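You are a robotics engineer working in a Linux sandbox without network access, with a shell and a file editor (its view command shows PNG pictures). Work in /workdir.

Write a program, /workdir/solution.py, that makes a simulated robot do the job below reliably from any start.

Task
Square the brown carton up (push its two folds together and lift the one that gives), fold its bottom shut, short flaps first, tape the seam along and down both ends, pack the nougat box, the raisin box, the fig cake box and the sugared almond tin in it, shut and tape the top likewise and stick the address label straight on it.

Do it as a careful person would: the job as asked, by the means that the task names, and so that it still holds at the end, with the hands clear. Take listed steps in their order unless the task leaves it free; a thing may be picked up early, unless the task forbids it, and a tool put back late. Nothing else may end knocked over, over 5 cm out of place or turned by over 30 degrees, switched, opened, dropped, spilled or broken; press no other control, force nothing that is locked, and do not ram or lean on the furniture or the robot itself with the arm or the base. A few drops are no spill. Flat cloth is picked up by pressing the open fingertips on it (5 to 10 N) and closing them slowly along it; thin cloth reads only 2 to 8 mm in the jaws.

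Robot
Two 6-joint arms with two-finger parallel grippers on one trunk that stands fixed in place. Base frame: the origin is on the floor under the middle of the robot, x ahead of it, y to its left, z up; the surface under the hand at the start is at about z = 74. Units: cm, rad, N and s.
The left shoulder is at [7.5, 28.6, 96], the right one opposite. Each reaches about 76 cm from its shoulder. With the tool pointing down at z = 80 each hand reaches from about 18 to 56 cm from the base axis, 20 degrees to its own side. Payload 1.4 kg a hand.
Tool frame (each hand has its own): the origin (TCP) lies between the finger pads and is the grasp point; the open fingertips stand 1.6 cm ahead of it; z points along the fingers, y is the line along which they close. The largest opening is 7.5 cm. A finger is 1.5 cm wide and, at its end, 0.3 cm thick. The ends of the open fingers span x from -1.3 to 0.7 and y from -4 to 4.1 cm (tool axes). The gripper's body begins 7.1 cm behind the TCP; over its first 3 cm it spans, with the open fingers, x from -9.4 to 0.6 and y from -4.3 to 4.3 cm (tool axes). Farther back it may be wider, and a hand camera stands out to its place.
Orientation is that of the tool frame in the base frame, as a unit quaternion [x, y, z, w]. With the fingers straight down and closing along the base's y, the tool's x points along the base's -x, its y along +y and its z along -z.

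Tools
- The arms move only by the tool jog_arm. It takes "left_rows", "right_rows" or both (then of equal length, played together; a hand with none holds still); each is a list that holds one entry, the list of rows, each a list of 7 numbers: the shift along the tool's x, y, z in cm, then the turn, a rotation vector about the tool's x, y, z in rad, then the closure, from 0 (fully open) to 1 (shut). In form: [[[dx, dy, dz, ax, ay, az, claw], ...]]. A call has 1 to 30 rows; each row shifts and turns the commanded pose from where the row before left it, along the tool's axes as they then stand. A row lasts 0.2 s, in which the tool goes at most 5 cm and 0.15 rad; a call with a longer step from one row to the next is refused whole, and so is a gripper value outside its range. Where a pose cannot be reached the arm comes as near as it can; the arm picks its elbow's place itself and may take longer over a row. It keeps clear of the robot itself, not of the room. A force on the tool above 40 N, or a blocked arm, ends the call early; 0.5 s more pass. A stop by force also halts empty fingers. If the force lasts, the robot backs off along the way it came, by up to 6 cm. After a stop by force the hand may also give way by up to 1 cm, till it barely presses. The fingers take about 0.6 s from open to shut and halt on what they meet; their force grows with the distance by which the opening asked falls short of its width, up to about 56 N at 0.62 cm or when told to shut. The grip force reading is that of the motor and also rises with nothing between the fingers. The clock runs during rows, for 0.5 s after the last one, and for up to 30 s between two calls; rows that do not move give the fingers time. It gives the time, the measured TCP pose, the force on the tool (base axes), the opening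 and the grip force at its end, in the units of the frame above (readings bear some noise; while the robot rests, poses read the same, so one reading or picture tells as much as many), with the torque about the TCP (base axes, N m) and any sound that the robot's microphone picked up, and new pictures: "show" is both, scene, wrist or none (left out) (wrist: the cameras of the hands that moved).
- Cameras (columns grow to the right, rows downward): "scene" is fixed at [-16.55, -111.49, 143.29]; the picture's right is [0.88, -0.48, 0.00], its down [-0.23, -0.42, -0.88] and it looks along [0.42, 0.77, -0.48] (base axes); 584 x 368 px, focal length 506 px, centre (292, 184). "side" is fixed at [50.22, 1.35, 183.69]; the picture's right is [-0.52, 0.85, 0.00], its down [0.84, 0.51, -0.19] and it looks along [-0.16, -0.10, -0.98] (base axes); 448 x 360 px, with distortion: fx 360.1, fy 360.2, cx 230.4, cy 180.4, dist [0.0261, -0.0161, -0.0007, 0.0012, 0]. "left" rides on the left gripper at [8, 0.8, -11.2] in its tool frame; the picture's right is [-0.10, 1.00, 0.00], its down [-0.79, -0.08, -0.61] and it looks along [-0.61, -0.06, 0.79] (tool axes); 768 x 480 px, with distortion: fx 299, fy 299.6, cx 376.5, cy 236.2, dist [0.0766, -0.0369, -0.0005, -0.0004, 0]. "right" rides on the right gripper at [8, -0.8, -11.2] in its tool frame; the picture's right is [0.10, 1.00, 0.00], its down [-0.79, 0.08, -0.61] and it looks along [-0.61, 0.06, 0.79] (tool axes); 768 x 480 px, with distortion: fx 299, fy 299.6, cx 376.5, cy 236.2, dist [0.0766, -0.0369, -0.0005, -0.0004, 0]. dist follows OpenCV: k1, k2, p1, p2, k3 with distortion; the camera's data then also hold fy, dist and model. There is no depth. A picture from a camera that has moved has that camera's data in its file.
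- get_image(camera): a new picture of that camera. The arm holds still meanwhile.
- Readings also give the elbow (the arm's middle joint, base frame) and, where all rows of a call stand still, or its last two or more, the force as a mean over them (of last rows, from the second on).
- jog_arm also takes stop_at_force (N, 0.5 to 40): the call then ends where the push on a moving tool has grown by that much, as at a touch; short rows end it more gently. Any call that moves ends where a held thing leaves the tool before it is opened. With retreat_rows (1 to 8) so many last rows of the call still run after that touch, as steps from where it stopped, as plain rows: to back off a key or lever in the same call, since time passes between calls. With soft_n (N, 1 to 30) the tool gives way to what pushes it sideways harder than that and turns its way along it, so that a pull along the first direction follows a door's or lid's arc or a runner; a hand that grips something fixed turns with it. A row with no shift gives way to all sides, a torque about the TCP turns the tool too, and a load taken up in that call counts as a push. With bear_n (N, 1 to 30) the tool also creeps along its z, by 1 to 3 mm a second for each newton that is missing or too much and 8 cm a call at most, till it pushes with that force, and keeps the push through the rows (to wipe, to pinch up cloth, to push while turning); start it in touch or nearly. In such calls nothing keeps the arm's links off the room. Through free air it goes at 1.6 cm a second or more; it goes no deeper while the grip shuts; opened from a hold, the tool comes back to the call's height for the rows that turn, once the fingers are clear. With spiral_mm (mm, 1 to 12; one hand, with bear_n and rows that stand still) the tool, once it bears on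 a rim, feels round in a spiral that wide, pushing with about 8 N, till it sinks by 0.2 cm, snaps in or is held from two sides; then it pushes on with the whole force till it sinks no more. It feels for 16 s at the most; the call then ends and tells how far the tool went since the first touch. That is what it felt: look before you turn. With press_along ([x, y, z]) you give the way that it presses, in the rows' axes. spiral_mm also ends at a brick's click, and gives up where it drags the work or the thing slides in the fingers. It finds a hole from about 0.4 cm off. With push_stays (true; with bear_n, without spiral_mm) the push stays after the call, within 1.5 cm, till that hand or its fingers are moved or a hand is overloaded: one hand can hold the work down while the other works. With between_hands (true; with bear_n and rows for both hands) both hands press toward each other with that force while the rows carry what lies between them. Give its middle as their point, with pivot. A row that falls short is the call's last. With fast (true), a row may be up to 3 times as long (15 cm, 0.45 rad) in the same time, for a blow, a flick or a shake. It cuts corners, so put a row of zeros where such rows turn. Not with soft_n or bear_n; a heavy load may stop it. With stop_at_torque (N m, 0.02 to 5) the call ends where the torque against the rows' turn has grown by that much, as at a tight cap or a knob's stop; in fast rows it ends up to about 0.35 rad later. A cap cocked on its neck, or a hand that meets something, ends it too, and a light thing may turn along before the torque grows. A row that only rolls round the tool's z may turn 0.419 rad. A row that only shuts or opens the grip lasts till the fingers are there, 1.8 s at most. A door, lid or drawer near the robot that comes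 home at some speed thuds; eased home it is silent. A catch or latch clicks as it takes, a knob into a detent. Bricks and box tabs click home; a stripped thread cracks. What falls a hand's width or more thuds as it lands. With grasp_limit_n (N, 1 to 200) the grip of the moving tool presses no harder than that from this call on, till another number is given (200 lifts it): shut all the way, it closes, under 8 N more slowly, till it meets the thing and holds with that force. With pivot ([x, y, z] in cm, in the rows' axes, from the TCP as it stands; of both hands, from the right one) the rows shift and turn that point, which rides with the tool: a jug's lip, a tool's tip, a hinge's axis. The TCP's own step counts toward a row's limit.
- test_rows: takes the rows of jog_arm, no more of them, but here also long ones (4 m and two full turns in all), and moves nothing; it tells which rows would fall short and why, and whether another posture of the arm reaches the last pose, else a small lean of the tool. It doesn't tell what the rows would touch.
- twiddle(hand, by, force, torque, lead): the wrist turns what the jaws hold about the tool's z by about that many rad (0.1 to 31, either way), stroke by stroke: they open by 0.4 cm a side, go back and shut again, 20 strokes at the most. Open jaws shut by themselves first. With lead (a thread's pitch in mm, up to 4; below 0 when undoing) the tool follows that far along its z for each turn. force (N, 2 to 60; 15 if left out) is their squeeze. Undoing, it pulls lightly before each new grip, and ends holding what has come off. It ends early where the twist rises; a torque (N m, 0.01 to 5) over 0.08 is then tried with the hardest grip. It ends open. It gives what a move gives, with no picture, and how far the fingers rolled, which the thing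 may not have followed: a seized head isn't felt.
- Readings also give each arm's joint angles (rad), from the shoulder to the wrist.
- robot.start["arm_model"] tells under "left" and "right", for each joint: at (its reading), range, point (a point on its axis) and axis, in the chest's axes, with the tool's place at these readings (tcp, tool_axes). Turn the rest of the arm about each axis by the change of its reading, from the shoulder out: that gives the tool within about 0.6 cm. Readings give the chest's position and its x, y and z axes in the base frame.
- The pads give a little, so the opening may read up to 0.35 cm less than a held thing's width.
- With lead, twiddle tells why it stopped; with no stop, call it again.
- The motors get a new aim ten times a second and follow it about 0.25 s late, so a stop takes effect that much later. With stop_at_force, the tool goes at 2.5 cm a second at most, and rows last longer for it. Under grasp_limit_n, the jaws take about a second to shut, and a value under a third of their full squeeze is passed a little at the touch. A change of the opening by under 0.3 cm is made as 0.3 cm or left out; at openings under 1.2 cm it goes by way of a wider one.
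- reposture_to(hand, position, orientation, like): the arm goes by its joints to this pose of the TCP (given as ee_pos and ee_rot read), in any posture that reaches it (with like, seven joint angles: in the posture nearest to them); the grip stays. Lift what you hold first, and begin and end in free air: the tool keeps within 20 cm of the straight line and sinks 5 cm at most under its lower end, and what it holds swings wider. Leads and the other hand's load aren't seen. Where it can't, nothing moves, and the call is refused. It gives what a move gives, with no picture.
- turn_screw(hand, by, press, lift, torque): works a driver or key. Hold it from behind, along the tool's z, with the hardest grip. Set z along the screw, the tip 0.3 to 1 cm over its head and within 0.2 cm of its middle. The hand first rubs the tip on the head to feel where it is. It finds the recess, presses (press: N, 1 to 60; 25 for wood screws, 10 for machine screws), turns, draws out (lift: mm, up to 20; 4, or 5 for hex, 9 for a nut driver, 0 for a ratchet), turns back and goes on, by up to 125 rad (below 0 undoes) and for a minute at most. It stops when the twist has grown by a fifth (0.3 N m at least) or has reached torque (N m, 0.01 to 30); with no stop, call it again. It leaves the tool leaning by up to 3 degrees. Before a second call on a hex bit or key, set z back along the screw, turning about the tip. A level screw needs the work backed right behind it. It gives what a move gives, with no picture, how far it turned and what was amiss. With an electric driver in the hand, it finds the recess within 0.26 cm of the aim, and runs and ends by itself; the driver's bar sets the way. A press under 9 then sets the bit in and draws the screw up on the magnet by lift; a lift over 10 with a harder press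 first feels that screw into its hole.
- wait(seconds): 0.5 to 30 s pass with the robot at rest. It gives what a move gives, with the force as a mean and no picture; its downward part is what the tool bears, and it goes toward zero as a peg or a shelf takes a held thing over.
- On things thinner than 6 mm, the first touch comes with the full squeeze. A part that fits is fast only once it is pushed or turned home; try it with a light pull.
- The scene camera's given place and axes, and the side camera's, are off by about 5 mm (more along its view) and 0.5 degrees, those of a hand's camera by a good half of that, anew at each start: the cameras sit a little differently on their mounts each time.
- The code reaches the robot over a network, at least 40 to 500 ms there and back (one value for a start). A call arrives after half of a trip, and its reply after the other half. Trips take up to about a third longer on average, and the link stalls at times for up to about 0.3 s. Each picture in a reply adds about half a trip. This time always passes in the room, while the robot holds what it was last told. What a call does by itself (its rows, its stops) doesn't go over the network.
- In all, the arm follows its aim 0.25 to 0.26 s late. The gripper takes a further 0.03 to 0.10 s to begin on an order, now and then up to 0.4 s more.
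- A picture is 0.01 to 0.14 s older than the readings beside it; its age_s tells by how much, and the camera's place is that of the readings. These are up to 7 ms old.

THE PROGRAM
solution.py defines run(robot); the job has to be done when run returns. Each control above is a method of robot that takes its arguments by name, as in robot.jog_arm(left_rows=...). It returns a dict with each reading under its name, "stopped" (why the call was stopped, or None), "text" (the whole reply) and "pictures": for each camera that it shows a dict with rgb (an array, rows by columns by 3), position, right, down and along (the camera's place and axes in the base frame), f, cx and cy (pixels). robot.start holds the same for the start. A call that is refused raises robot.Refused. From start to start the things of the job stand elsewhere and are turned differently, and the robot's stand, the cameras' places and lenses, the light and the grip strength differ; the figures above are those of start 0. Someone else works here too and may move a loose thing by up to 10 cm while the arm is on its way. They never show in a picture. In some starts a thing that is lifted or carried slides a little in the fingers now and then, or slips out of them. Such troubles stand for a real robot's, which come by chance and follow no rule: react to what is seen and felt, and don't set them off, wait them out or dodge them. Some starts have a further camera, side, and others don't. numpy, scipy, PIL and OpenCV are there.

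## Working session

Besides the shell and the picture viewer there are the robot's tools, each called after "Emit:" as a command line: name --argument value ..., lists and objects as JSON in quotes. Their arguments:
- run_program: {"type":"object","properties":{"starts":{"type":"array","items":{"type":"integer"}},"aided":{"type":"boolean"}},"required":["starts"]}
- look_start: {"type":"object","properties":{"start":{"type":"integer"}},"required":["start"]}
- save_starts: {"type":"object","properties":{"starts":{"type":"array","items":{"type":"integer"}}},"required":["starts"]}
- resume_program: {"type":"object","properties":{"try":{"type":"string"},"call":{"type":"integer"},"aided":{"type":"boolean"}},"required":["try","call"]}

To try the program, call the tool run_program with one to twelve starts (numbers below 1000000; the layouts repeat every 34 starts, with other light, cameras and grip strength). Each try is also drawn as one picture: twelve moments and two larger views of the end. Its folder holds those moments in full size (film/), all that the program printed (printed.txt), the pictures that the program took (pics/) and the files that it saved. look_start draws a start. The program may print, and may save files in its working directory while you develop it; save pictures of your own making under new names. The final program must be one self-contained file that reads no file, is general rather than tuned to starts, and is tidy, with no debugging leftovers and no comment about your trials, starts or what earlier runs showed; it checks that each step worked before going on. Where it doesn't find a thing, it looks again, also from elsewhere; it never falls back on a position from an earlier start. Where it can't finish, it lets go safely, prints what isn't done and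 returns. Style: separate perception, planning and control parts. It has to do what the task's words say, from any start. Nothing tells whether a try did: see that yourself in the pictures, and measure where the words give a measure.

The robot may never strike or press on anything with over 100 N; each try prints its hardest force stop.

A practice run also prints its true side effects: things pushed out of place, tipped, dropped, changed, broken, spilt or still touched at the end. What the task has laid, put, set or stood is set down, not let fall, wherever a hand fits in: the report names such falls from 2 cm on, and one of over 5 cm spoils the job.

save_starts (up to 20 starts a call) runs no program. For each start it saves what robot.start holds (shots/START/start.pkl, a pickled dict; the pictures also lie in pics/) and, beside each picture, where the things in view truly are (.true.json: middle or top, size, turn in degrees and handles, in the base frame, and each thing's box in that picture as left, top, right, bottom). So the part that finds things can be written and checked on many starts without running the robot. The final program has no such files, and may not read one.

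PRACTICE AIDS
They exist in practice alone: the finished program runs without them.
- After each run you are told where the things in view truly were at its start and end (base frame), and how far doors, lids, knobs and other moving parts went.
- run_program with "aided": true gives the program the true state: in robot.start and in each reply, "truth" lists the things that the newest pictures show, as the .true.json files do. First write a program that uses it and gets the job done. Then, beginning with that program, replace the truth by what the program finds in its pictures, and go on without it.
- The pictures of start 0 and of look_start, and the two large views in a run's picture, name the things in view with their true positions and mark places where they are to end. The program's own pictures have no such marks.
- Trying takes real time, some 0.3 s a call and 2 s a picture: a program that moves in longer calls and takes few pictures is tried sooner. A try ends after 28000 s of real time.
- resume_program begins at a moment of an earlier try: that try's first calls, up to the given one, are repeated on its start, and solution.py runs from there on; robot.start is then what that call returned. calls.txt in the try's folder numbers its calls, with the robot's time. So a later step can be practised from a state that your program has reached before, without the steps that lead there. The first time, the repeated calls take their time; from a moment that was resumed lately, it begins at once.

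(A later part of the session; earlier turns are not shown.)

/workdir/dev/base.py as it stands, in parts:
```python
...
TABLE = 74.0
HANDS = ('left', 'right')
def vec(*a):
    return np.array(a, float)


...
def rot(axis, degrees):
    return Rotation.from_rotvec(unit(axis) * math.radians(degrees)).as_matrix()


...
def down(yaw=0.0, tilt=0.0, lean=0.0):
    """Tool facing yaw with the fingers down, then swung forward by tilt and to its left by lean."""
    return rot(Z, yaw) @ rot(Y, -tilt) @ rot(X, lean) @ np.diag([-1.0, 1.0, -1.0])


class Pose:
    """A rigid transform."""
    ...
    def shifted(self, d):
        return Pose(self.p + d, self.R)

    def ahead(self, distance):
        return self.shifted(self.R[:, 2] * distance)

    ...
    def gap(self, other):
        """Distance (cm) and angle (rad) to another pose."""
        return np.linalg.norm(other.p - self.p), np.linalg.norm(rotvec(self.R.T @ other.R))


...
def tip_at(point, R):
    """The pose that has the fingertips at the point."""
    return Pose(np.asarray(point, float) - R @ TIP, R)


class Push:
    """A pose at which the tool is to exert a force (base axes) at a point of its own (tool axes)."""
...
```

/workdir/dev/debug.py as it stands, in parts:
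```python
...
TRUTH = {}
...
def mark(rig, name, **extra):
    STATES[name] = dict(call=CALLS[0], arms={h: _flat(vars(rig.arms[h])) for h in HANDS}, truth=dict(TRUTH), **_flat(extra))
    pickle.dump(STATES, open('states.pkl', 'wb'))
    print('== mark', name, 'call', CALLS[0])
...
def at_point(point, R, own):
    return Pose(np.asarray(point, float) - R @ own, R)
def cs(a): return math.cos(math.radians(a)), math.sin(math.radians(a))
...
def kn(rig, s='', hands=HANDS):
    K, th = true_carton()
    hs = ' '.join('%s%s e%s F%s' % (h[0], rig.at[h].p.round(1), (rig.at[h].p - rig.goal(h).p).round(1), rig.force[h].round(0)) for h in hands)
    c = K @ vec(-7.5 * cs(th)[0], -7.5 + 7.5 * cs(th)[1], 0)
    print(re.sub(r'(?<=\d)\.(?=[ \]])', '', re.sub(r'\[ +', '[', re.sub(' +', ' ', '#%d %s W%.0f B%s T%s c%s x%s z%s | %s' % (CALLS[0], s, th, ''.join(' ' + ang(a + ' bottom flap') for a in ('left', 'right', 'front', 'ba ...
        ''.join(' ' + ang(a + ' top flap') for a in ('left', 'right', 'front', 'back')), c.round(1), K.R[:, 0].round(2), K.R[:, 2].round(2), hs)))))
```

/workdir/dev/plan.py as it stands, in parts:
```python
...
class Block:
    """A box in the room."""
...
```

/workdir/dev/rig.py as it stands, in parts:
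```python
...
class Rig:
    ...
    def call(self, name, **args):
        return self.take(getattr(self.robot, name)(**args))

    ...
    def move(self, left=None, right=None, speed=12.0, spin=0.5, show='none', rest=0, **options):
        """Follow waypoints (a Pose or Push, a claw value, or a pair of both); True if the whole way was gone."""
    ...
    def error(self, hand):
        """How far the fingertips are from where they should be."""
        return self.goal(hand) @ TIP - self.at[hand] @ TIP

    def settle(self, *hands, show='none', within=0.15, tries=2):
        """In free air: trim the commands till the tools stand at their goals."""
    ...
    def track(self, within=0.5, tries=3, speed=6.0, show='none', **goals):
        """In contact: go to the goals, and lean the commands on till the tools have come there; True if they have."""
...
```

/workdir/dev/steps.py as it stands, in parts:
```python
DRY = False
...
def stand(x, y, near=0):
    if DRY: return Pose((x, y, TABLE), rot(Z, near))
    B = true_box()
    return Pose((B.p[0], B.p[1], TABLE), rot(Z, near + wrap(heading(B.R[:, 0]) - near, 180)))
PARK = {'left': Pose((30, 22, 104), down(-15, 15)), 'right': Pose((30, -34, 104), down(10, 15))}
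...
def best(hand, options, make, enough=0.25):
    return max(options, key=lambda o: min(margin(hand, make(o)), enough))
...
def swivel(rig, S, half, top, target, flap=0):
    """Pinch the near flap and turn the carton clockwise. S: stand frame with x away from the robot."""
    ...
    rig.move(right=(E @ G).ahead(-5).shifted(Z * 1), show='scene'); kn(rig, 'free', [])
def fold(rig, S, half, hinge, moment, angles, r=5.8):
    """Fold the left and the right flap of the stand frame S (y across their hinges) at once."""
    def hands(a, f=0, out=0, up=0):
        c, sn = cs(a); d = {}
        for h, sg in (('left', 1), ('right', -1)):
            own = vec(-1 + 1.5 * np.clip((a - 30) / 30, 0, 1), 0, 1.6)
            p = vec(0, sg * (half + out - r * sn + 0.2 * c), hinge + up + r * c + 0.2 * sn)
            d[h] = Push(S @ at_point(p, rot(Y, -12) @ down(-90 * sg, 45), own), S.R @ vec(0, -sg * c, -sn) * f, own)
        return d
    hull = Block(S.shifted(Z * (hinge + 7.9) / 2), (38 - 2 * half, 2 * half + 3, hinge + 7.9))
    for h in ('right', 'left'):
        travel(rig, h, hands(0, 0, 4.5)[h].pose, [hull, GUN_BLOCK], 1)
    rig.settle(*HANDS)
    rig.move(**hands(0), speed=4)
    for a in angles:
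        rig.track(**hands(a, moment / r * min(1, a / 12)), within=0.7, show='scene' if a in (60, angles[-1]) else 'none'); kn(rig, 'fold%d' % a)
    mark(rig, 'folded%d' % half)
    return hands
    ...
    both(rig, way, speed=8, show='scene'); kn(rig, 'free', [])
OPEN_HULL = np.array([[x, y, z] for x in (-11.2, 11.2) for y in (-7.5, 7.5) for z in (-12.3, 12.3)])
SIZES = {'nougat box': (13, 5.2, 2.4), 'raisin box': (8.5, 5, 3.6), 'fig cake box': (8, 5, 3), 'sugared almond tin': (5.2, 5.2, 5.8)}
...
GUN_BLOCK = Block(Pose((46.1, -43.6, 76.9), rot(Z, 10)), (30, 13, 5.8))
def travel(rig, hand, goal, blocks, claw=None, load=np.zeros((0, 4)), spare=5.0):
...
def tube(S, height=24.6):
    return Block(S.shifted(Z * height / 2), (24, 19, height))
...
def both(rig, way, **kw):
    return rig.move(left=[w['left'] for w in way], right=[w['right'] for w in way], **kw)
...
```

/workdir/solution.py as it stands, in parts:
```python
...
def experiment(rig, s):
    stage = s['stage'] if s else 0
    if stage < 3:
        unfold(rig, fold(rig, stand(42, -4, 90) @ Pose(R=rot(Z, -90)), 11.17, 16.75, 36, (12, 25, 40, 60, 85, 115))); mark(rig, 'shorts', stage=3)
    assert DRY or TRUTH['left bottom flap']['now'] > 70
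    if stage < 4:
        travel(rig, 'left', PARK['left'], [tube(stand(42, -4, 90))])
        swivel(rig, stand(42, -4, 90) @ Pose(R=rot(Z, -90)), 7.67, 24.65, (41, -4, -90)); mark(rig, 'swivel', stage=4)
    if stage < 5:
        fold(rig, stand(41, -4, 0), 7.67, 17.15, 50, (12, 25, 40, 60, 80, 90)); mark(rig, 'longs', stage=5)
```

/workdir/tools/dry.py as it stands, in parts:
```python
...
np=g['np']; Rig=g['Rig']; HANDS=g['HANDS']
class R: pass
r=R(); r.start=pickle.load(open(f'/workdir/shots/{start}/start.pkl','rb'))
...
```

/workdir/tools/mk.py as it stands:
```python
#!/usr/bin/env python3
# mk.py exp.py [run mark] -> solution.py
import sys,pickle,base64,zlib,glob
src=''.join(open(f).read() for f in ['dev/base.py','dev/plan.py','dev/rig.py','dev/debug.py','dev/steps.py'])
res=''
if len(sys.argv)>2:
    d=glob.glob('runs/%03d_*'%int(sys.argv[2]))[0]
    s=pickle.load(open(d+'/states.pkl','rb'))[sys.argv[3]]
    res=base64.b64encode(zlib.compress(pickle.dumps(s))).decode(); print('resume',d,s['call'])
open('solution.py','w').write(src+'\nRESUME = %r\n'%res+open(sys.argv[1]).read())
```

Emit:
resume_program --try "053_start42" --call 76 --aided true

```text
start 42: the program ran to its end; ended at 273 s after 50 calls; force stops 0; side effects: pc carton back bottom is still touched; pc carton front bottom is still touched; picture: runs/054_start42/film.png
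truly, at the start (base frame, cm): brown carton middle [44.7, -4.5, 74.2], turned -90.0 degrees; nougat box middle [39.6, 37.1, 75.2], turned -98.0 degrees; brown carton inside top [40.5, -4.5, 81.8], turned -90.0 degrees; raisin box middle [32.9, 23.4, 75.8], turned 22.0 degrees; fig cake box middle [29.1, 12.1, 75.5], turned 95.0 degrees; sugared almond tin middle [50.3, 34.2, 76.9], turned -42.0 degrees; address label middle [55.2, 23.0, 81.5], turned -90.0 degrees; brown carton front bottom flap middle [36.1, -4.5, 74.2], turned to 0.0 degrees (shut 90.0, open 0.0); brown carton left bottom flap middle [36.5, -1.0, 74.8], turned to 0.0 degrees (shut 90.0, open 0.0); brown carton back bottom flap middle [36.1, -19.5, 75.1], turned to 0.0 degrees (shut 90.0, open 0.0); brown carton left wall middle [44.7, -1.0, 74.8], turned to 2.0 degrees (shut 90.0, open 0.0); brown carton right bottom flap middle [36.5, -23.0, 74.4], turned to -0.0 degrees (shut 90.0, open 0.0); brown carton back wall middle [44.7, -19.5, 75.1], turned to 178.0 degrees (shut 90.0, open 0.0); brown carton right wall middle [44.7, -23.0, 74.4], turned to 2.0 degrees (shut 90.0, open 0.0); label feeder middle [57.8, 23.0, 77.7], turned -90.0 degrees; brown carton left top flap middle [52.9, -1.0, 74.8], turned to 0.0 degrees (shut 90.0, open 0.0)
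truly, at the end (base frame, cm): brown carton middle [43.5, 2.6, 86.4], turned 175.0 degrees; nougat box middle [39.6, 37.1, 75.2], turned -98.0 degrees; brown carton inside top [42.9, -5.0, 90.6], turned 175.0 degrees; raisin box middle [32.9, 23.4, 75.8], turned 22.0 degrees; fig cake box middle [29.1, 12.1, 75.5], turned 95.0 degrees; sugared almond tin middle [50.3, 34.2, 76.9], turned -42.0 degrees; address label middle [55.2, 23.0, 81.5], turned -90.0 degrees; brown carton front bottom flap middle [43.5, 2.3, 95.0], turned to 4.6 degrees (shut 90.0, open 0.0); brown carton back bottom flap middle [42.2, -12.4, 95.0], turned to 4.5 degrees (shut 90.0, open 0.0); brown carton back wall middle [42.2, -12.7, 86.4], turned to 90.5 degrees (shut 90.0, open 0.0); brown carton right bottom flap middle [35.4, -4.4, 91.7], turned to 76.4 degrees (shut 90.0, open 0.0); brown carton left bottom flap middle [50.4, -5.6, 92.0], turned to 71.3 degrees (shut 90.0, open 0.0); brown carton right wall middle [31.7, -4.1, 86.4], turned to 89.5 degrees (shut 90.0, open 0.0); brown carton back top flap middle [42.2, -12.6, 77.8], turned to 1.4 degrees (shut 90.0, open 0.0); brown carton left wall middle [54.0, -5.9, 86.4], turned to 89.5 degrees (shut 90.0, open 0.0); brown carton front top flap middle [43.5, 2.6, 77.8], turned to 1.0 degrees (shut 90.0, open 0.0)
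truly, parts that move: brown carton front bottom flap turns from 90 (shut) to 0 (open) degrees: 0 at the start, -1.9 to 9.1 on the way, 4.6 at the end; brown carton left bottom flap turns from 90 (shut) to 0 (open) degrees: 0 at the start, -0.3 to 129 on the way, 71.3 at the end; brown carton back bottom flap turns from 90 (shut) to 0 (open) degrees: 0 at the start, 0 to 9.6 on the way, 4.5 at the end; brown carton left wall turns from 90 (shut) to 0 (open) degrees: 2 at the start, 2 to 91.2 on the way, 89.5 at the end; brown carton right bottom flap turns from 90 (shut) to 0 (open) degrees: -0 at the start, -1.4 to 133.1 on the way, 76.4 at the end; brown carton back wall turns from 90 (shut) to 0 (open) degrees: 178 at the start, 88.8 to 178 on the way, 90.5 at the end; brown carton right wall turns from 90 (shut) to 0 (open) degrees: 2 at the start, 2 to 91.2 on the way, 89.5 at the end; brown carton left top flap turns from 90 (shut) to 0 (open) degrees: 0 at the start, 0 to 0 on the way, 0 at the end
#84 fold12 W90 B 9 10 -0 1 T 0 -0 1~ 0~ c[41.7 -4.1 86.4] x[0.01 1 -0 ] z[-0 -0 -1] | l[44.8 7.3 97 ] e[0.2 -0.5 0.1] F[1 2 0] r[44.2 -15.9 97.1] e[-0.1 0.3 0.2] F[0 -4 0]
#87 fold25 W90 B 15 17 -0 1 T 0 -0 1~ 0~ c[41.7 -4 86.4] x[0 1 -0] z[-0 -0 -1] | l[45.1 6.8 96.8] e[0.5 0.2 0.3] F[-2 5 0] r[44.4 -15.3 96.1] e[-0 -0.3 -0.4] F[-1 -6 1]
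#90 fold40 W89 B 41 42 -0 1 T 0 -0 1~ 0~ c[41.5 -3.9 86.4] x[-0 1 0] z[-0 0 -1] | l[44.4 4.9 95.8] e[-0.1 -0 -0.2] F[0 5 2] r[44.2 -13.2 95.6] e[-0.1 0 -0.4] F[-2 -6 1]
#93 fold60 W88 B 71 60 -0 1 T 0 -0 1~ 0~ c[41.4 -3.1 86.4] x[-0 1 -0] z[0 -0 -1] | l[44.1 2.2 95.1] e[-0.2 -0.7 -0.2] F[0 2 1] r[43.9 -10.5 95.4] e[-0.2 0.7 0.1] F[-1 -5 1]
#95 fold85 W87 B 96 93 -0 0 T 0 -0 1~ 0~ c[41.4 -2.9 86.4] x[-0 1 0] z[-0 0 -1] | l[44 1.9 92.6] e[-0.3 -0.1 -0.3] F[-1 0 3] r[44.1 -10 93 ] e[-0.1 0.4 0.1] F[-2 -2 4]
#98 fold115 W87 B 122 133 -0 0 T 0 -0 1~ 0~ c[41.4 -2.9 86.4] x[-0 1 0] z[-0 0 -1] | l[44.3 2.7 89.8] e[-0 0.3 -0.1] F[-2 -0 1] r[44.2 -10.7 89.6] e[-0 0.1 -0.3] F[-1 3 1]
== mark folded11 call 98
#99 free W88 B 71 77 -0 0 T 0 -0 1~ 0~ c[41.6 -3 86.4] x[0.02 1 -0 ] z[0 -0 -1] | 
== mark shorts call 99
#105 pinch 0.31 W88 B 71 77 2 0 T 0~ -0 1 0~ c[41.5 -3.2 86.4] x[0.05 1 -0 ] z[-0 -0 -1] | r[33.8 -7 96.9] e[0 -0 -0.5] F[-0 -0 0]
#108 yawed W88 B 71 77 -2 0 T 0~ -0 1 0~ c[42.1 -5.2 87 ] x[1 0.01 0.03] z[0.03 -0.02 -1 ] | r[36.7 3.6 97.2] e[-0.1 -0.1 -0.2] F[-1 -2 -2]
#110 free W87 B 71 76 -1 -0 T 0~ -0 1 0~ c[42.4 -5.3 86.4] x[1 0.02 -0 ] z[-0 0 -1] | 
== mark swivel call 110
#118 fold12 W90 B 72 76 8 8 T 0~ -0~ 1 1 c[42.4 -5.1 86.4] x[1 -0.01 -0 ] z[-0 -0 -1] | l[42.2 2.8 97 ] e[-0.1 -0.4 -0.3] F[0 4 2] r[42.2 -13.4 97.2] e[-0.2 0.4 -0.1] F[-2 -5 -0]
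#121 fold25 W90 B 72 76 8 8 T 0~ -0~ 1 1 c[42.4 -5.1 86.4] x[1 -0.01 -0 ] z[-0 0 -1] | l[42.6 2.7 96.8] e[0.3 0.7 -0.1] F[-3 9 0] r[42.6 -13.2 96.7] e[0.3 -0.6 -0.2] F[-1 -10 1]
#124 fold40 W90 B 72 76 9 10 T 0~ -0~ 1 -0 c[43.3 -3.9 87.3] x[0.99 -0.13 0 ] z[0.02 0.13 -0.99] | l[43.3 2.6 96.5] e[1 2.3 0 ] F[1 21 1] r[41.8 -13.3 95.4] e[-0.4 -2.5 -1.1] F[-2 -21 -3]
!! #125 stopped in row 2 (left hand): the arm was blocked (hand on something outside); the commanded pose is now the measured one
#126 abort W90 B 71 76 5 4 T 0~ -0~ 1 1 c[42.9 -5 86.4] x[1 -0.08 -0 ] z[-0 0 -1] | l[43.1 4 96.3] e[0.9 3.7 -0.2] F[0 1 2] r[41.5 -14.5 95.2] e[-0.7 -3.7 -1.3] F[-0 -1 0]
```

```bash
cd /workdir
python3 - <<'E'
s=open('dev/steps.py').read()
i=s.index('def fold('); j=s.index('OPEN_HULL')
s=s[:i]+'''def folder(S, half, hinge, r=5.8):
    def hands(a, f=0, out=0, up=0):
        c, sn = cs(a); d = {}
        for h, sg in (('left', 1), ('right', -1)):
            own = vec(-1 + 1.5 * np.clip((a - 30) / 30, 0, 1), 0, 1.6)
            p = vec(0, sg * (half + out - r * sn + 0.2 * c), hinge + up + r * c + 0.2 * sn)
            d[h] = Push(S @ at_point(p, rot(Y, -12) @ down(-90 * sg, 45), own), S.R @ vec(0, -sg * c, -sn) * f, own)
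        return d
    return hands
def fold(rig, S, half, hinge, moment, angles, r=5.8):
    """Fold the left and the right flap of the stand frame S (y across their hinges) at once."""
    hands = folder(S, half, hinge, r)
    hull = Block(S.shifted(Z * (hinge + 7.9) / 2), (38 - 2 * half, 2 * half + 3, hinge + 7.9))
    for h in ('right', 'left'):
        travel(rig, h, hands(0, 0, 4.5)[h].pose, [hull, GUN_BLOCK], 1)
    rig.settle(*HANDS)
    rig.move(**hands(0), speed=4)
    for a in angles:
        ok = rig.track(**hands(a, moment / r * np.interp(a, (0, 15, 35, 70), (0, 1, 1, 0.5))), within=0.7, show='scene' if a in (60, angles[-1]) else 'none'); kn(rig, 'fold%d' % a)
        assert DRY or max(np.linalg.norm(rig.error(h)) for h in HANDS) < 1.5
    mark(rig, 'folded%d' % half, stage=2.5 if half > 10 else 5)
    return hands
def unfold(rig, hands):
    way = [hands(75), hands(45, 0, 0, 2), hands(0, 0, 4, 2)]
    both(rig, way, speed=8, show='scene'); kn(rig, 'free', [])
'''+s[j:]
open('dev/steps.py','w').write(s)
E
cat > dev/exp.py <<'E'
def experiment(rig, s):
    hands = folder(Pose((41.5, -3.3, TABLE)), 11.17, 16.75)
    for hold in (0, 0, 3, 10, 30):
        both(rig, [hands(90, 3), hands(122, 3)], speed=8, rest=2); kn(rig, 'over', HANDS if hold == 0 else [])
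        if hold: rig.call('wait', seconds=hold)
        both(rig, [hands(90), hands(50)], speed=8, rest=2, show='scene'); kn(rig, 'after %d' % hold, [])
    unfold(rig, hands); mark(rig, 'shorts', stage=3)
    assert DRY or TRUTH['left bottom flap']['now'] > 82
    travel(rig, 'left', PARK['left'], [tube(stand(42, -4, 90))])
    swivel(rig, stand(42, -4, 90) @ Pose(R=rot(Z, -90)), 7.67, 24.65, (41, -4, -90)); mark(rig, 'swivel', stage=4)
    fold(rig, stand(41, -4, 0), 7.67, 17.15, 45, (15, 35, 60, 80, 88))
E
python3 tools/mk.py dev/exp.py 54 folded11 2>&1 | tail -1; sed -i "s/    stage = s\['stage'\] if s else 0//" dev/exp.py; python3 tools/dry.py 8
```

```text
resume runs/054_start42 98
dry time 11 s, calls 104Traceback (most recent call last):
  File "solution.py", line 610, in run
    experiment(rig, restore(rig))
    ~~~~~~~~~~^^^^^^^^^^^^^^^^^^^
  File "solution.py", line 833, in experiment
    if hold: rig.call('wait', seconds=hold)
             ~~~~~~~~^^^^^^^^^^^^^^^^^^^^^^
  File "solution.py", line 560, in _dcall
    r = _call(self, name, **args)
  File "solution.py", line 420, in call
    return self.take(getattr(self.robot, name)(**args))
                     ~~~~~~~^^^^^^^^^^^^^^^^^^
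AttributeError: 'R' object has no attribute 'wait'
```

```bash
cd /workdir && sed -i "s/^class R: pass/class R:\n    def wait(self,seconds): T[0]+=seconds; return {}/" tools/dry.py && python3 tools/dry.py 8
```

```text
== mark shorts call 112
== mark swivel call 119
== mark folded7 call 127
dry time 106 s, calls 127
```

Emit:
resume_program --try "054_start42" --call 98 --aided true

```text
start 42: the program ran to its end; ended at 338 s after 37 calls; force stops 0; side effects: pc carton back bottom is still touched; pc carton front bottom is still touched; picture: runs/055_start42/film.png
truly, at the start (base frame, cm): brown carton middle [44.7, -4.5, 74.2], turned -90.0 degrees; nougat box middle [39.6, 37.1, 75.2], turned -98.0 degrees; brown carton inside top [40.5, -4.5, 81.8], turned -90.0 degrees; raisin box middle [32.9, 23.4, 75.8], turned 22.0 degrees; fig cake box middle [29.1, 12.1, 75.5], turned 95.0 degrees; sugared almond tin middle [50.3, 34.2, 76.9], turned -42.0 degrees; address label middle [55.2, 23.0, 81.5], turned -90.0 degrees; brown carton front bottom flap middle [36.1, -4.5, 74.2], turned to 0.0 degrees (shut 90.0, open 0.0); brown carton left bottom flap middle [36.5, -1.0, 74.8], turned to 0.0 degrees (shut 90.0, open 0.0); brown carton back bottom flap middle [36.1, -19.5, 75.1], turned to 0.0 degrees (shut 90.0, open 0.0); brown carton left wall middle [44.7, -1.0, 74.8], turned to 2.0 degrees (shut 90.0, open 0.0); brown carton right bottom flap middle [36.5, -23.0, 74.4], turned to -0.0 degrees (shut 90.0, open 0.0); brown carton back wall middle [44.7, -19.5, 75.1], turned to 178.0 degrees (shut 90.0, open 0.0); brown carton right wall middle [44.7, -23.0, 74.4], turned to 2.0 degrees (shut 90.0, open 0.0); label feeder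 middle [57.8, 23.0, 77.7], turned -90.0 degrees; brown carton left top flap middle [52.9, -1.0, 74.8], turned to 0.0 degrees (shut 90.0, open 0.0)
truly, at the end (base frame, cm): brown carton middle [42.3, 3.1, 86.4], turned 179.0 degrees; nougat box middle [39.6, 37.1, 75.2], turned -98.0 degrees; brown carton inside top [42.2, -4.6, 90.6], turned 179.0 degrees; raisin box middle [32.9, 23.4, 75.8], turned 22.0 degrees; fig cake box middle [29.1, 12.1, 75.5], turned 95.0 degrees; sugared almond tin middle [50.3, 34.2, 76.9], turned -42.0 degrees; address label middle [55.2, 23.0, 81.5], turned -90.0 degrees; brown carton front bottom flap middle [42.3, 2.2, 94.9], turned to 13.3 degrees (shut 90.0, open 0.0); brown carton back bottom flap middle [42.0, -11.6, 95.0], turned to 10.5 degrees (shut 90.0, open 0.0); brown carton back wall middle [42.0, -12.3, 86.4], turned to 90.4 degrees (shut 90.0, open 0.0); brown carton left bottom flap middle [49.5, -4.7, 91.3], turned to 82.6 degrees (shut 90.0, open 0.0); brown carton right bottom flap middle [34.7, -4.5, 91.4], turned to 81.1 degrees (shut 90.0, open 0.0); brown carton left wall middle [53.3, -4.8, 86.4], turned to 89.6 degrees (shut 90.0, open 0.0); brown carton right wall middle [31.0, -4.5, 86.4], turned to 89.6 degrees (shut 90.0, open 0.0); brown carton front top flap middle [42.3, 3.0, 77.8], turned to 0.5 degrees (shut 90.0, open 0.0); brown carton back top flap middle [42.0, -12.2, 77.8], turned to 1.0 degrees (shut 90.0, open 0.0)
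truly, parts that move: brown carton front bottom flap turns from 90 (shut) to 0 (open) degrees: 0 at the start, -1.9 to 21.8 on the way, 13.3 at the end; brown carton left bottom flap turns from 90 (shut) to 0 (open) degrees: 0 at the start, 0 to 136.7 on the way, 82.6 at the end; brown carton back bottom flap turns from 90 (shut) to 0 (open) degrees: 0 at the start, 0 to 18.1 on the way, 10.5 at the end; brown carton left wall turns from 90 (shut) to 0 (open) degrees: 2 at the start, 2 to 89.8 on the way, 89.6 at the end; brown carton right bottom flap turns from 90 (shut) to 0 (open) degrees: -0 at the start, -0 to 134.7 on the way, 81.1 at the end; brown carton back wall turns from 90 (shut) to 0 (open) degrees: 178 at the start, 90.2 to 178 on the way, 90.4 at the end; brown carton right wall turns from 90 (shut) to 0 (open) degrees: 2 at the start, 2 to 89.8 on the way, 89.6 at the end; brown carton left top flap turns from 90 (shut) to 0 (open) degrees: 0 at the start, 0 to 0 on the way, 0 at the end
#99 over W87 B 118 124 -0 0 T 0 -0 1~ 0~ c[41.4 -2.9 86.4] x[-0 1 -0] z[0 -0 -1] | l[41.7 2.8 90.4] e[0.5 -0.8 1.1] F[0 -3 3] r[41.8 -10 90.3] e[0.6 0.2 1 ] F[1 2 2]
#100 after 0 W87 B 71 81 -0 0 T 0 -0 1~ 0~ c[41.4 -2.9 86.4] x[-0 1 -0] z[-0 -0 -1] | 
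#101 over W87 B 127 132 -0 0 T 0 -0 1~ 0~ c[41.4 -2.9 86.4] x[-0 1 -0] z[-0 -0 -1] | l[41.2 3.5 89.6] e[0 -0.1 0.3] F[0 -2 4] r[41.1 -10.1 89.5] e[-0.1 0.1 0.2] F[-0 2 3]
#102 after 0 W87 B 73 78 -0 0 T 0 -0 1~ 0~ c[41.3 -3 86.4] x[-0 1 0] z[-0 0 -1] | 
#103 over W87 B 133 135 -0 0 T 0 -0 1~ 0~ c[41.4 -2.9 86.4] x[-0 1 -0] z[-0 -0 -1] | 
#105 after 3 W87 B 80 81 -0 0 T 0 -0 1~ 0~ c[41.3 -3.1 86.4] x[-0 1 0] z[-0 0 -1] | 
#106 over W87 B 137 135 -0 0 T 0 -0 1~ 0~ c[41.4 -3 86.4] x[-0 1 -0] z[-0 -0 -1] | 
#108 after 10 W87 B 83 81 -0 0 T 0 -0 1~ 0~ c[41.3 -3.1 86.4] x[0 1 -0] z[-0 -0 -1] | 
#109 over W87 B 136 134 -0 0 T 0 -0 1~ 0~ c[41.4 -3 86.4] x[0 1 -0] z[-0 -0 -1] | 
#111 after 30 W87 B 83 81 -0 0 T 0 -0 1~ 0~ c[41.4 -3.1 86.4] x[0 1 -0] z[-0 -0 -1] | 
#112 free W87 B 83 81 -0 0 T 0 -0 1~ 0~ c[41.4 -3.1 86.4] x[0 1 -0] z[-0 -0 -1] | 
== mark shorts call 112
#118 pinch 0.31 W88 B 83 81 2 0 T 0~ -0 0 1~ c[41.3 -3.2 86.4] x[0.03 1 -0 ] z[-0 -0 -1] | r[33.6 -7.2 97.2] e[0 -0 -0.2] F[-0 0 -1]
#121 yawed W88 B 83 81 -2 0 T 0~ -0 0 1~ c[42.3 -5.1 86.7] x[1 0 0.02] z[0.02 -0.01 -1 ] | r[36.8 3.7 97.2] e[0 0.1 -0.2] F[-1 -0 -0]
#123 free W88 B 82 81 -1 0 T 0~ -0 0 1~ c[42.4 -5.1 86.4] x[1 0.01 -0 ] z[-0 0 -1] | 
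== mark swivel call 123
#129 fold15 W89 B 82 81 12 11 T 0~ -0~ 0 1 c[42.4 -4.9 86.4] x[1 -0 -0] z[-0 -0 -1] | l[42.2 2.7 97.4] e[-0.1 -0.4 0.2] F[-2 7 0] r[41.8 -12.9 96.9] e[-0.4 0.4 -0.3] F[-2 -6 1]
#132 fold35 W90 B 83 81 21 17 T 0~ -0~ 0 1 c[42.4 -4.8 86.4] x[1 -0.01 -0 ] z[-0 0 -1] | l[42.9 1.5 97.5] e[0.6 0.4 0.9] F[-1 11 4] r[42.6 -11.9 96.8] e[0.5 -0.7 0.2] F[-1 -12 3]
!! #134 stopped in row 2 (left hand): the arm was blocked (hand on something outside); the commanded pose is now the measured one
#135 abort W90 B 83 81 13 10 T 0~ -0~ 0 1 c[42.1 -4.6 86.4] x[1 -0.01 0 ] z[0 -0 -1] | l[43 3.5 95.3] e[0.9 5 -0.4] F[0 2 0] r[42.3 -13.4 95.2] e[0.3 -4.8 -0.5] F[1 -3 0]
```

```bash
cd /workdir
cat > dev/exp.py <<'E'
def experiment(rig, s):
    hands = folder(Pose((41.5, -3.3, TABLE)), 11.17, 16.75, 6.2)
    for f in (7, 11, 15):
        both(rig, [hands(90, 3), hands(122, 3), hands(126, f)], speed=8, rest=4, show='scene'); kn(rig, 'over %d' % f)
        both(rig, [hands(122, 3), hands(90), hands(50)], speed=8, rest=2); kn(rig, 'after', [])
    unfold(rig, hands); mark(rig, 'shorts', stage=3)
    assert DRY or min(TRUTH[s + ' bottom flap']['now'] for s in HANDS) > 84
    travel(rig, 'left', PARK['left'], [tube(stand(42, -4, 90))])
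    swivel(rig, stand(42, -4, 90) @ Pose(R=rot(Z, -90)), 7.67, 24.65, (41, -4, -90)); mark(rig, 'swivel', stage=4)
    fold(rig, stand(41, -4, 0), 7.67, 17.15, 45, (15, 35, 50, 65, 80, 88))
E
python3 tools/mk.py dev/exp.py 54 folded11; python3 tools/dry.py 8
```

```text
resume runs/054_start42 98
== mark shorts call 105
== mark swivel call 112
== mark folded7 call 121
dry time 65 s, calls 121
```

Emit:
resume_program --try "054_start42" --call 98 --aided true

```text
start 42: the program ran to its end; ended at 240 s after 7 calls; force stops 0; side effects: none; picture: runs/056_start42/film.png
truly, at the start (base frame, cm): brown carton middle [44.7, -4.5, 74.2], turned -90.0 degrees; nougat box middle [39.6, 37.1, 75.2], turned -98.0 degrees; brown carton inside top [40.5, -4.5, 81.8], turned -90.0 degrees; raisin box middle [32.9, 23.4, 75.8], turned 22.0 degrees; fig cake box middle [29.1, 12.1, 75.5], turned 95.0 degrees; sugared almond tin middle [50.3, 34.2, 76.9], turned -42.0 degrees; address label middle [55.2, 23.0, 81.5], turned -90.0 degrees; brown carton front bottom flap middle [36.1, -4.5, 74.2], turned to 0.0 degrees (shut 90.0, open 0.0); brown carton left bottom flap middle [36.5, -1.0, 74.8], turned to 0.0 degrees (shut 90.0, open 0.0); brown carton back bottom flap middle [36.1, -19.5, 75.1], turned to 0.0 degrees (shut 90.0, open 0.0); brown carton left wall middle [44.7, -1.0, 74.8], turned to 2.0 degrees (shut 90.0, open 0.0); brown carton right bottom flap middle [36.5, -23.0, 74.4], turned to -0.0 degrees (shut 90.0, open 0.0); brown carton back wall middle [44.7, -19.5, 75.1], turned to 178.0 degrees (shut 90.0, open 0.0); brown carton right wall middle [44.7, -23.0, 74.4], turned to 2.0 degrees (shut 90.0, open 0.0); label feeder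 middle [57.8, 23.0, 77.7], turned -90.0 degrees; brown carton left top flap middle [52.9, -1.0, 74.8], turned to 0.0 degrees (shut 90.0, open 0.0)
truly, at the end (base frame, cm): brown carton middle [33.7, -2.7, 86.4], turned -90.0 degrees; nougat box middle [39.6, 37.1, 75.2], turned -98.0 degrees; brown carton inside top [41.3, -2.7, 90.6], turned -90.0 degrees; raisin box middle [32.9, 23.4, 75.8], turned 22.0 degrees; fig cake box middle [29.1, 12.1, 75.5], turned 95.0 degrees; sugared almond tin middle [50.3, 34.2, 76.9], turned -42.0 degrees; address label middle [55.2, 23.0, 81.5], turned -90.0 degrees; brown carton left bottom flap middle [41.2, 4.4, 91.4], turned to 81.9 degrees (shut 90.0, open 0.0); brown carton right bottom flap middle [41.5, -10.4, 91.4], turned to 81.4 degrees (shut 90.0, open 0.0); brown carton right wall middle [41.4, -14.2, 86.4], turned to 87.5 degrees (shut 90.0, open 0.0); brown carton left wall middle [41.3, 8.2, 86.4], turned to 87.5 degrees (shut 90.0, open 0.0); brown carton front bottom flap middle [33.7, -2.7, 95.0], turned to -0.0 degrees (shut 90.0, open 0.0); brown carton back bottom flap middle [49.0, -3.3, 95.0], turned to 0.3 degrees (shut 90.0, open 0.0); brown carton right top flap middle [41.4, -14.2, 78.2], turned to -0.0 degrees (shut 90.0, open 0.0); brown carton left top flap middle [41.3, 8.2, 78.2], turned to 0.0 degrees (shut 90.0, open 0.0); brown carton back wall middle [49.0, -3.3, 86.4], turned to 92.5 degrees (shut 90.0, open 0.0)
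truly, parts that move: brown carton front bottom flap turns from 90 (shut) to 0 (open) degrees: 0 at the start, 0 to 0 on the way, -0 at the end; brown carton left bottom flap turns from 90 (shut) to 0 (open) degrees: 0 at the start, 0 to 140.8 on the way, 81.9 at the end; brown carton back bottom flap turns from 90 (shut) to 0 (open) degrees: 0 at the start, 0 to 0.3 on the way, 0.3 at the end; brown carton left wall turns from 90 (shut) to 0 (open) degrees: 2 at the start, 2 to 87.5 on the way, 87.5 at the end; brown carton right bottom flap turns from 90 (shut) to 0 (open) degrees: -0 at the start, -0 to 137 on the way, 81.4 at the end; brown carton back wall turns from 90 (shut) to 0 (open) degrees: 178 at the start, 92.5 to 178 on the way, 92.5 at the end; brown carton right wall turns from 90 (shut) to 0 (open) degrees: 2 at the start, 2 to 87.5 on the way, 87.5 at the end; brown carton left top flap turns from 90 (shut) to 0 (open) degrees: 0 at the start, 0 to 0 on the way, 0 at the end
#99 over 7 W87 B 141 137 -0 0 T 0 -0 1~ 0~ c[41.3 -2.9 86.4] x[-0 1 0] z[-0 0 -1] | l[40.9 4.1 88.2] e[-0.3 0.6 -0.5] F[0 -4 4] r[41.4 -10.5 88.9] e[0.2 -0.4 0.2] F[2 5 6]
#100 after W87 B 80 85 -0 0 T 0 -0 1~ 0~ c[41.3 -2.9 86.4] x[-0 1 0] z[-0 0 -1] | 
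#101 over 11 W87 B 138 136 -0 0 T 0 -0 1~ 0~ c[41.3 -3 86.4] x[-0.01 1 0 ] z[-0 0 -1] | l[40.9 4.1 88.2] e[-0.3 0.6 -0.5] F[0 -7 13] r[40.8 -10.4 88.6] e[-0.4 -0.3 -0.1] F[-1 9 13]
#102 after W87 B 82 86 -0 0 T 0 -0 1~ 0~ c[41.3 -3 86.4] x[-0.01 1 0 ] z[-0 0 -1] | 
#103 over 15 W88 B 137 135 -0 0 T 0 -0 1~ 0~ c[41.3 -3 86.4] x[-0 1 0] z[-0 0 -1] | l[40.7 4.1 88.2] e[-0.5 0.5 -0.5] F[0 -8 14] r[40.8 -10.4 88.5] e[-0.4 -0.3 -0.2] F[-0 10 16]
#104 after W88 B 82 81 -0 0 T 0 -0 1~ 0~ c[41.4 -3 86.4] x[-0 1 0] z[-0 0 -1] | 
#105 free W88 B 82 81 -0 0 T 0 -0 1~ 0~ c[41.4 -3 86.4] x[-0 1 0] z[-0 0 -1] | 
== mark shorts call 105
Traceback (most recent call last):
  File "solution.py", line 610, in run
    experiment(rig, restore(rig))
    ~~~~~~~~~~^^^^^^^^^^^^^^^^^^^
  File "solution.py", line 835, in experiment
    assert DRY or min(TRUTH[s + ' bottom flap']['now'] for s in HANDS) > 84
           ^^^^^^^^^^^^^^^^^^^^^^^^^^^^^^^^^^^^^^^^^^^^^^^^^^^^^^^^^^^^^^^^
AssertionError
```

```bash
cd /workdir
cat >> dev/steps.py <<'E'
def tuck(rig, S, hinge, angles=(15, 30, 45, 60)):
    """Left holds its short flap, right pinches the far long flap and bends it over the short ones."""
    flap = lambda a: S @ Pose((7.67, 0, hinge), rot(Y, -a))
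    grips = [tip_at((0, -7.5, 4.6), down(90, t)) for t in (45, 35, 55, 25)]
    G = best('right', grips, lambda G: [flap(a) @ G.ahead(-b) for a in (0, 30, 60) for b in (0, 5)], 0.2)
    P = flap(0) @ G
    hull = Block(S.shifted(Z * (hinge + 7.6) / 2), (16, 22.6, hinge + 7.6))
    travel(rig, 'right', P.ahead(-6.5), [hull, GUN_BLOCK], 0.45)
    rig.move(right=P, rest=1, speed=8); rig.settle('right')
    rig.move(right=1, rest=6, grasp_limit_n=25); kn(rig, 'pinch %.2f' % rig.gap['right'], ['right']); mark(rig, 'tuckpinch')
    for a in angles:
        rig.move(right=Push(flap(a) @ G, (0, 0, -3.5)), rest=1, speed=6, spin=0.35, show='scene'); kn(rig, 'bend%d %.2f' % (a, rig.gap['right']))
    rig.move(right=flap(38) @ G, speed=6)
    rig.move(right=0.65, rest=2)
    rig.move(right=(flap(38) @ G).ahead(-7), speed=8, show='scene'); kn(rig, 'let go', [])
E
cat > dev/exp.py <<'E'
def experiment(rig, s):
    S = Pose((41.4, -3.0, TABLE))
    hands = folder(S, 11.17, 16.75)
    hold = folder(S.shifted(-X * 1.5), 11.17, 16.75, 4.2)
    both(rig, [hands(122, 3)], rest=2)
    rig.move(right=[hands(75)['right'], hands(45, 0, 0, 2)['right'], hands(0, 0, 4, 2)['right']], left=[hands(90)['left'], hold(98, 1)['left']], speed=8); kn(rig, 'held')
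    tuck(rig, S, 17.15)
    rig.move(left=[hold(75)['left'], hold(70, 0, 7, 5)['left']], show='scene'); kn(rig, 'free', []); mark(rig, 'tucked', stage=3)
E
python3 tools/mk.py dev/exp.py 54 folded11; python3 tools/dry.py 8
```

```text
resume runs/054_start42 98
== mark tuckpinch call 103
== mark tucked call 111
dry time 26 s, calls 111
```

Emit:
resume_program --try "054_start42" --call 98 --aided true

```text
start 42: the program ran to its end; ended at 246 s after 15 calls; force stops 0; side effects: none; picture: runs/057_start42/film.png
truly, at the start (base frame, cm): brown carton middle [44.7, -4.5, 74.2], turned -90.0 degrees; nougat box middle [39.6, 37.1, 75.2], turned -98.0 degrees; brown carton inside top [40.5, -4.5, 81.8], turned -90.0 degrees; raisin box middle [32.9, 23.4, 75.8], turned 22.0 degrees; fig cake box middle [29.1, 12.1, 75.5], turned 95.0 degrees; sugared almond tin middle [50.3, 34.2, 76.9], turned -42.0 degrees; address label middle [55.2, 23.0, 81.5], turned -90.0 degrees; brown carton front bottom flap middle [36.1, -4.5, 74.2], turned to 0.0 degrees (shut 90.0, open 0.0); brown carton left bottom flap middle [36.5, -1.0, 74.8], turned to 0.0 degrees (shut 90.0, open 0.0); brown carton back bottom flap middle [36.1, -19.5, 75.1], turned to 0.0 degrees (shut 90.0, open 0.0); brown carton left wall middle [44.7, -1.0, 74.8], turned to 2.0 degrees (shut 90.0, open 0.0); brown carton right bottom flap middle [36.5, -23.0, 74.4], turned to -0.0 degrees (shut 90.0, open 0.0); brown carton back wall middle [44.7, -19.5, 75.1], turned to 178.0 degrees (shut 90.0, open 0.0); brown carton right wall middle [44.7, -23.0, 74.4], turned to 2.0 degrees (shut 90.0, open 0.0); label feeder middle [57.8, 23.0, 77.7], turned -90.0 degrees; brown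 carton left top flap middle [52.9, -1.0, 74.8], turned to 0.0 degrees (shut 90.0, open 0.0)
truly, at the end (base frame, cm): brown carton middle [31.0, -5.6, 86.4], turned -12.0 degrees; nougat box middle [39.6, 37.1, 75.2], turned -98.0 degrees; brown carton inside top [32.6, 1.9, 90.6], turned -12.0 degrees; raisin box middle [32.9, 23.4, 75.8], turned 22.0 degrees; fig cake box middle [29.0, 12.1, 75.5], turned 93.0 degrees; sugared almond tin middle [50.3, 34.2, 76.9], turned -42.0 degrees; address label middle [55.2, 23.0, 81.5], turned -90.0 degrees; brown carton back bottom flap middle [43.2, 3.5, 95.0], turned to 1.2 degrees (shut 90.0, open 0.0); brown carton right bottom flap middle [47.9, -3.3, 94.6], turned to 0.9 degrees (shut 90.0, open 0.0); brown carton back wall middle [43.2, 3.6, 86.4], turned to 132.2 degrees (shut 90.0, open 0.0); brown carton front bottom flap middle [31.0, -5.6, 95.0], turned to 0.2 degrees (shut 90.0, open 0.0); brown carton left bottom flap middle [26.3, 1.3, 94.6], turned to 1.7 degrees (shut 90.0, open 0.0); brown carton right wall middle [48.0, -3.4, 86.4], turned to 47.8 degrees (shut 90.0, open 0.0); brown carton left wall middle [26.2, 1.4, 86.4], turned to 47.8 degrees (shut 90.0, open 0.0); brown carton back top flap middle [43.2, 3.6, 77.8], turned to -0.1 degrees (shut 90.0, open 0.0); brown carton right top flap middle [48.0, -3.4, 78.2], turned to 0.0 degrees (shut 90.0, open 0.0)
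truly, parts that move: brown carton front bottom flap turns from 90 (shut) to 0 (open) degrees: 0 at the start, -1.9 to 0.2 on the way, 0.2 at the end; brown carton left bottom flap turns from 90 (shut) to 0 (open) degrees: 0 at the start, -0.5 to 11.7 on the way, 1.7 at the end; brown carton back bottom flap turns from 90 (shut) to 0 (open) degrees: 0 at the start, -1.1 to 1.2 on the way, 1.2 at the end; brown carton left wall turns from 90 (shut) to 0 (open) degrees: 2 at the start, 2 to 90.4 on the way, 47.8 at the end; brown carton right bottom flap turns from 90 (shut) to 0 (open) degrees: -0 at the start, -1.3 to 12.5 on the way, 0.9 at the end; brown carton back wall turns from 90 (shut) to 0 (open) degrees: 178 at the start, 45 to 178 on the way, 132.2 at the end; brown carton right wall turns from 90 (shut) to 0 (open) degrees: 2 at the start, 2 to 135 on the way, 47.8 at the end; brown carton left top flap turns from 90 (shut) to 0 (open) degrees: 0 at the start, 0 to 0 on the way, -0 at the end
#100 held W44 B 2 1 0 1 T 0~ 0 1~ -0 c[37.2 -2.2 86.8] x[-0.98 0.21 0 ] z[0.01 0.07 -1 ] | l[40.4 3.8 93 ] e[0.8 -1 1.2] F[2 0 1] r[41.4 -19.9 99.2] e[0.1 0.3 0.2] F[-2 0 -0]
#105 pinch 0.00 W45 B 2 1 0 1 T 0~ 0 1~ -0 c[37.1 -2.2 86.8] x[-0.98 0.21 0 ] z[0.01 0.07 -1 ] | r[49.2 -12 96.8] e[0.2 0 0.3] F[-1 -0 -1]
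== mark tuckpinch call 105
#106 bend15 0.00 W45 B 2 1 0 1 T 0~ 0 1~ -0 c[37.1 -2.2 86.8] x[-0.98 0.21 0 ] z[0.01 0.07 -1 ] | l[40.3 3.9 93 ] e[0.7 -0.9 1.2] F[2 -1 0] r[47.1 -12.7 94.5] e[-0.6 -0.7 -1.8] F[2 -0 1]
#107 bend30 0.00 W45 B 2 1 0 1 T 0~ 0 1~ -0 c[37.1 -2.1 86.8] x[-0.98 0.21 0 ] z[0.01 0.07 -1 ] | l[40.3 3.9 93 ] e[0.7 -0.9 1.2] F[1 -0 0] r[45.6 -12.6 93.6] e[-0.8 -0.6 -2.2] F[1 0 0]
#108 bend45 0.00 W45 B 2 1 0 1 T 0~ 0 1~ -0 c[37.1 -2.1 86.8] x[-0.98 0.2 0 ] z[0.01 0.07 -1 ] | l[40.3 3.9 93 ] e[0.7 -0.9 1.2] F[2 -1 0] r[44.1 -12.6 92.4] e[-1.2 -0.7 -2.5] F[1 0 -0]
#109 bend60 0.00 W45 B 2 1~ 0 1 T 0~ 0 0 -0 c[37.1 -2.1 86.8] x[-0.98 0.2 -0 ] z[0.01 0.07 -1 ] | l[40.3 3.9 93 ] e[0.7 -0.9 1.2] F[1 -1 0] r[43.3 -12.6 90.8] e[-1.1 -0.7 -3 ] F[-1 -0 1]
#112 let go W45 B 2 1 0 1 T -0~ 0 0~ -0 c[37.1 -2.1 86.8] x[-0.98 0.21 0 ] z[0.01 0.07 -1 ] | 
#113 free W48 B 2 1 0 1 T -0~ 0 0~ -0 c[37.1 -1 86.4] x[-0.98 0.21 -0 ] z[0 0 -1] | 
== mark tucked call 113
```

```bash
cd /workdir && ls runs/057_start42 runs/057_start42/film; head -5 runs/057_start42/calls.txt; sed -n '48,100p' runs/057_start42/calls.txt | cut -c1-110 > /tmp/a; sed -n '48,100p' runs/054_start42/calls.txt | cut -c1-110 > /tmp/b; paste /tmp/a /tmp/b | awk 'NR%4==0' | cut -c1-220
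```

```text
runs/057_start42:
c106_scene.json
c106_scene.png
c107_scene.json
c107_scene.png
c108_scene.json
c108_scene.png
c109_scene.json
c109_scene.png
c112_scene.json
c112_scene.png
c113_scene.json
c113_scene.png
calls.txt
film
film.png
log.pkl
pics
printed.txt
solution.py
states.pkl

runs/057_start42/film:
00_0s.png
01_17s.png
02_40s.png
03_56s.png
04_78s.png
05_96s.png
06_135s.png
07_163s.png
08_197s.png
09_223s.png
10_238s.png
11_246s.png
1 3.1 s jog_arm
2 7.0 s jog_arm
3 8.2 s jog_arm
4 9.5 s jog_arm
5 10.8 s jog_arm
51 92.5 s jog_arm	51 92.5 s jog_arm
55 109.3 s jog_arm	55 109.3 s jog_arm
59 129.0 s jog_arm	59 129.0 s jog_arm
63 135.9 s jog_arm	63 135.9 s jog_arm
67 148.9 s jog_arm	67 149.0 s jog_arm
71 156.9 s jog_arm	71 157.0 s jog_arm
75 169.0 s jog_arm	75 168.9 s jog_arm
79 183.7 s jog_arm	79 183.6 s jog_arm
83 190.2 s jog_arm	83 190.3 s jog_arm
87 195.7 s jog_arm	87 195.8 s jog_arm
91 201.2 s jog_arm	91 201.2 s jog_arm
95 207.3 s jog_arm	95 207.4 s jog_arm
99 214.1 s jog_arm	99 216.0 s jog_arm
```

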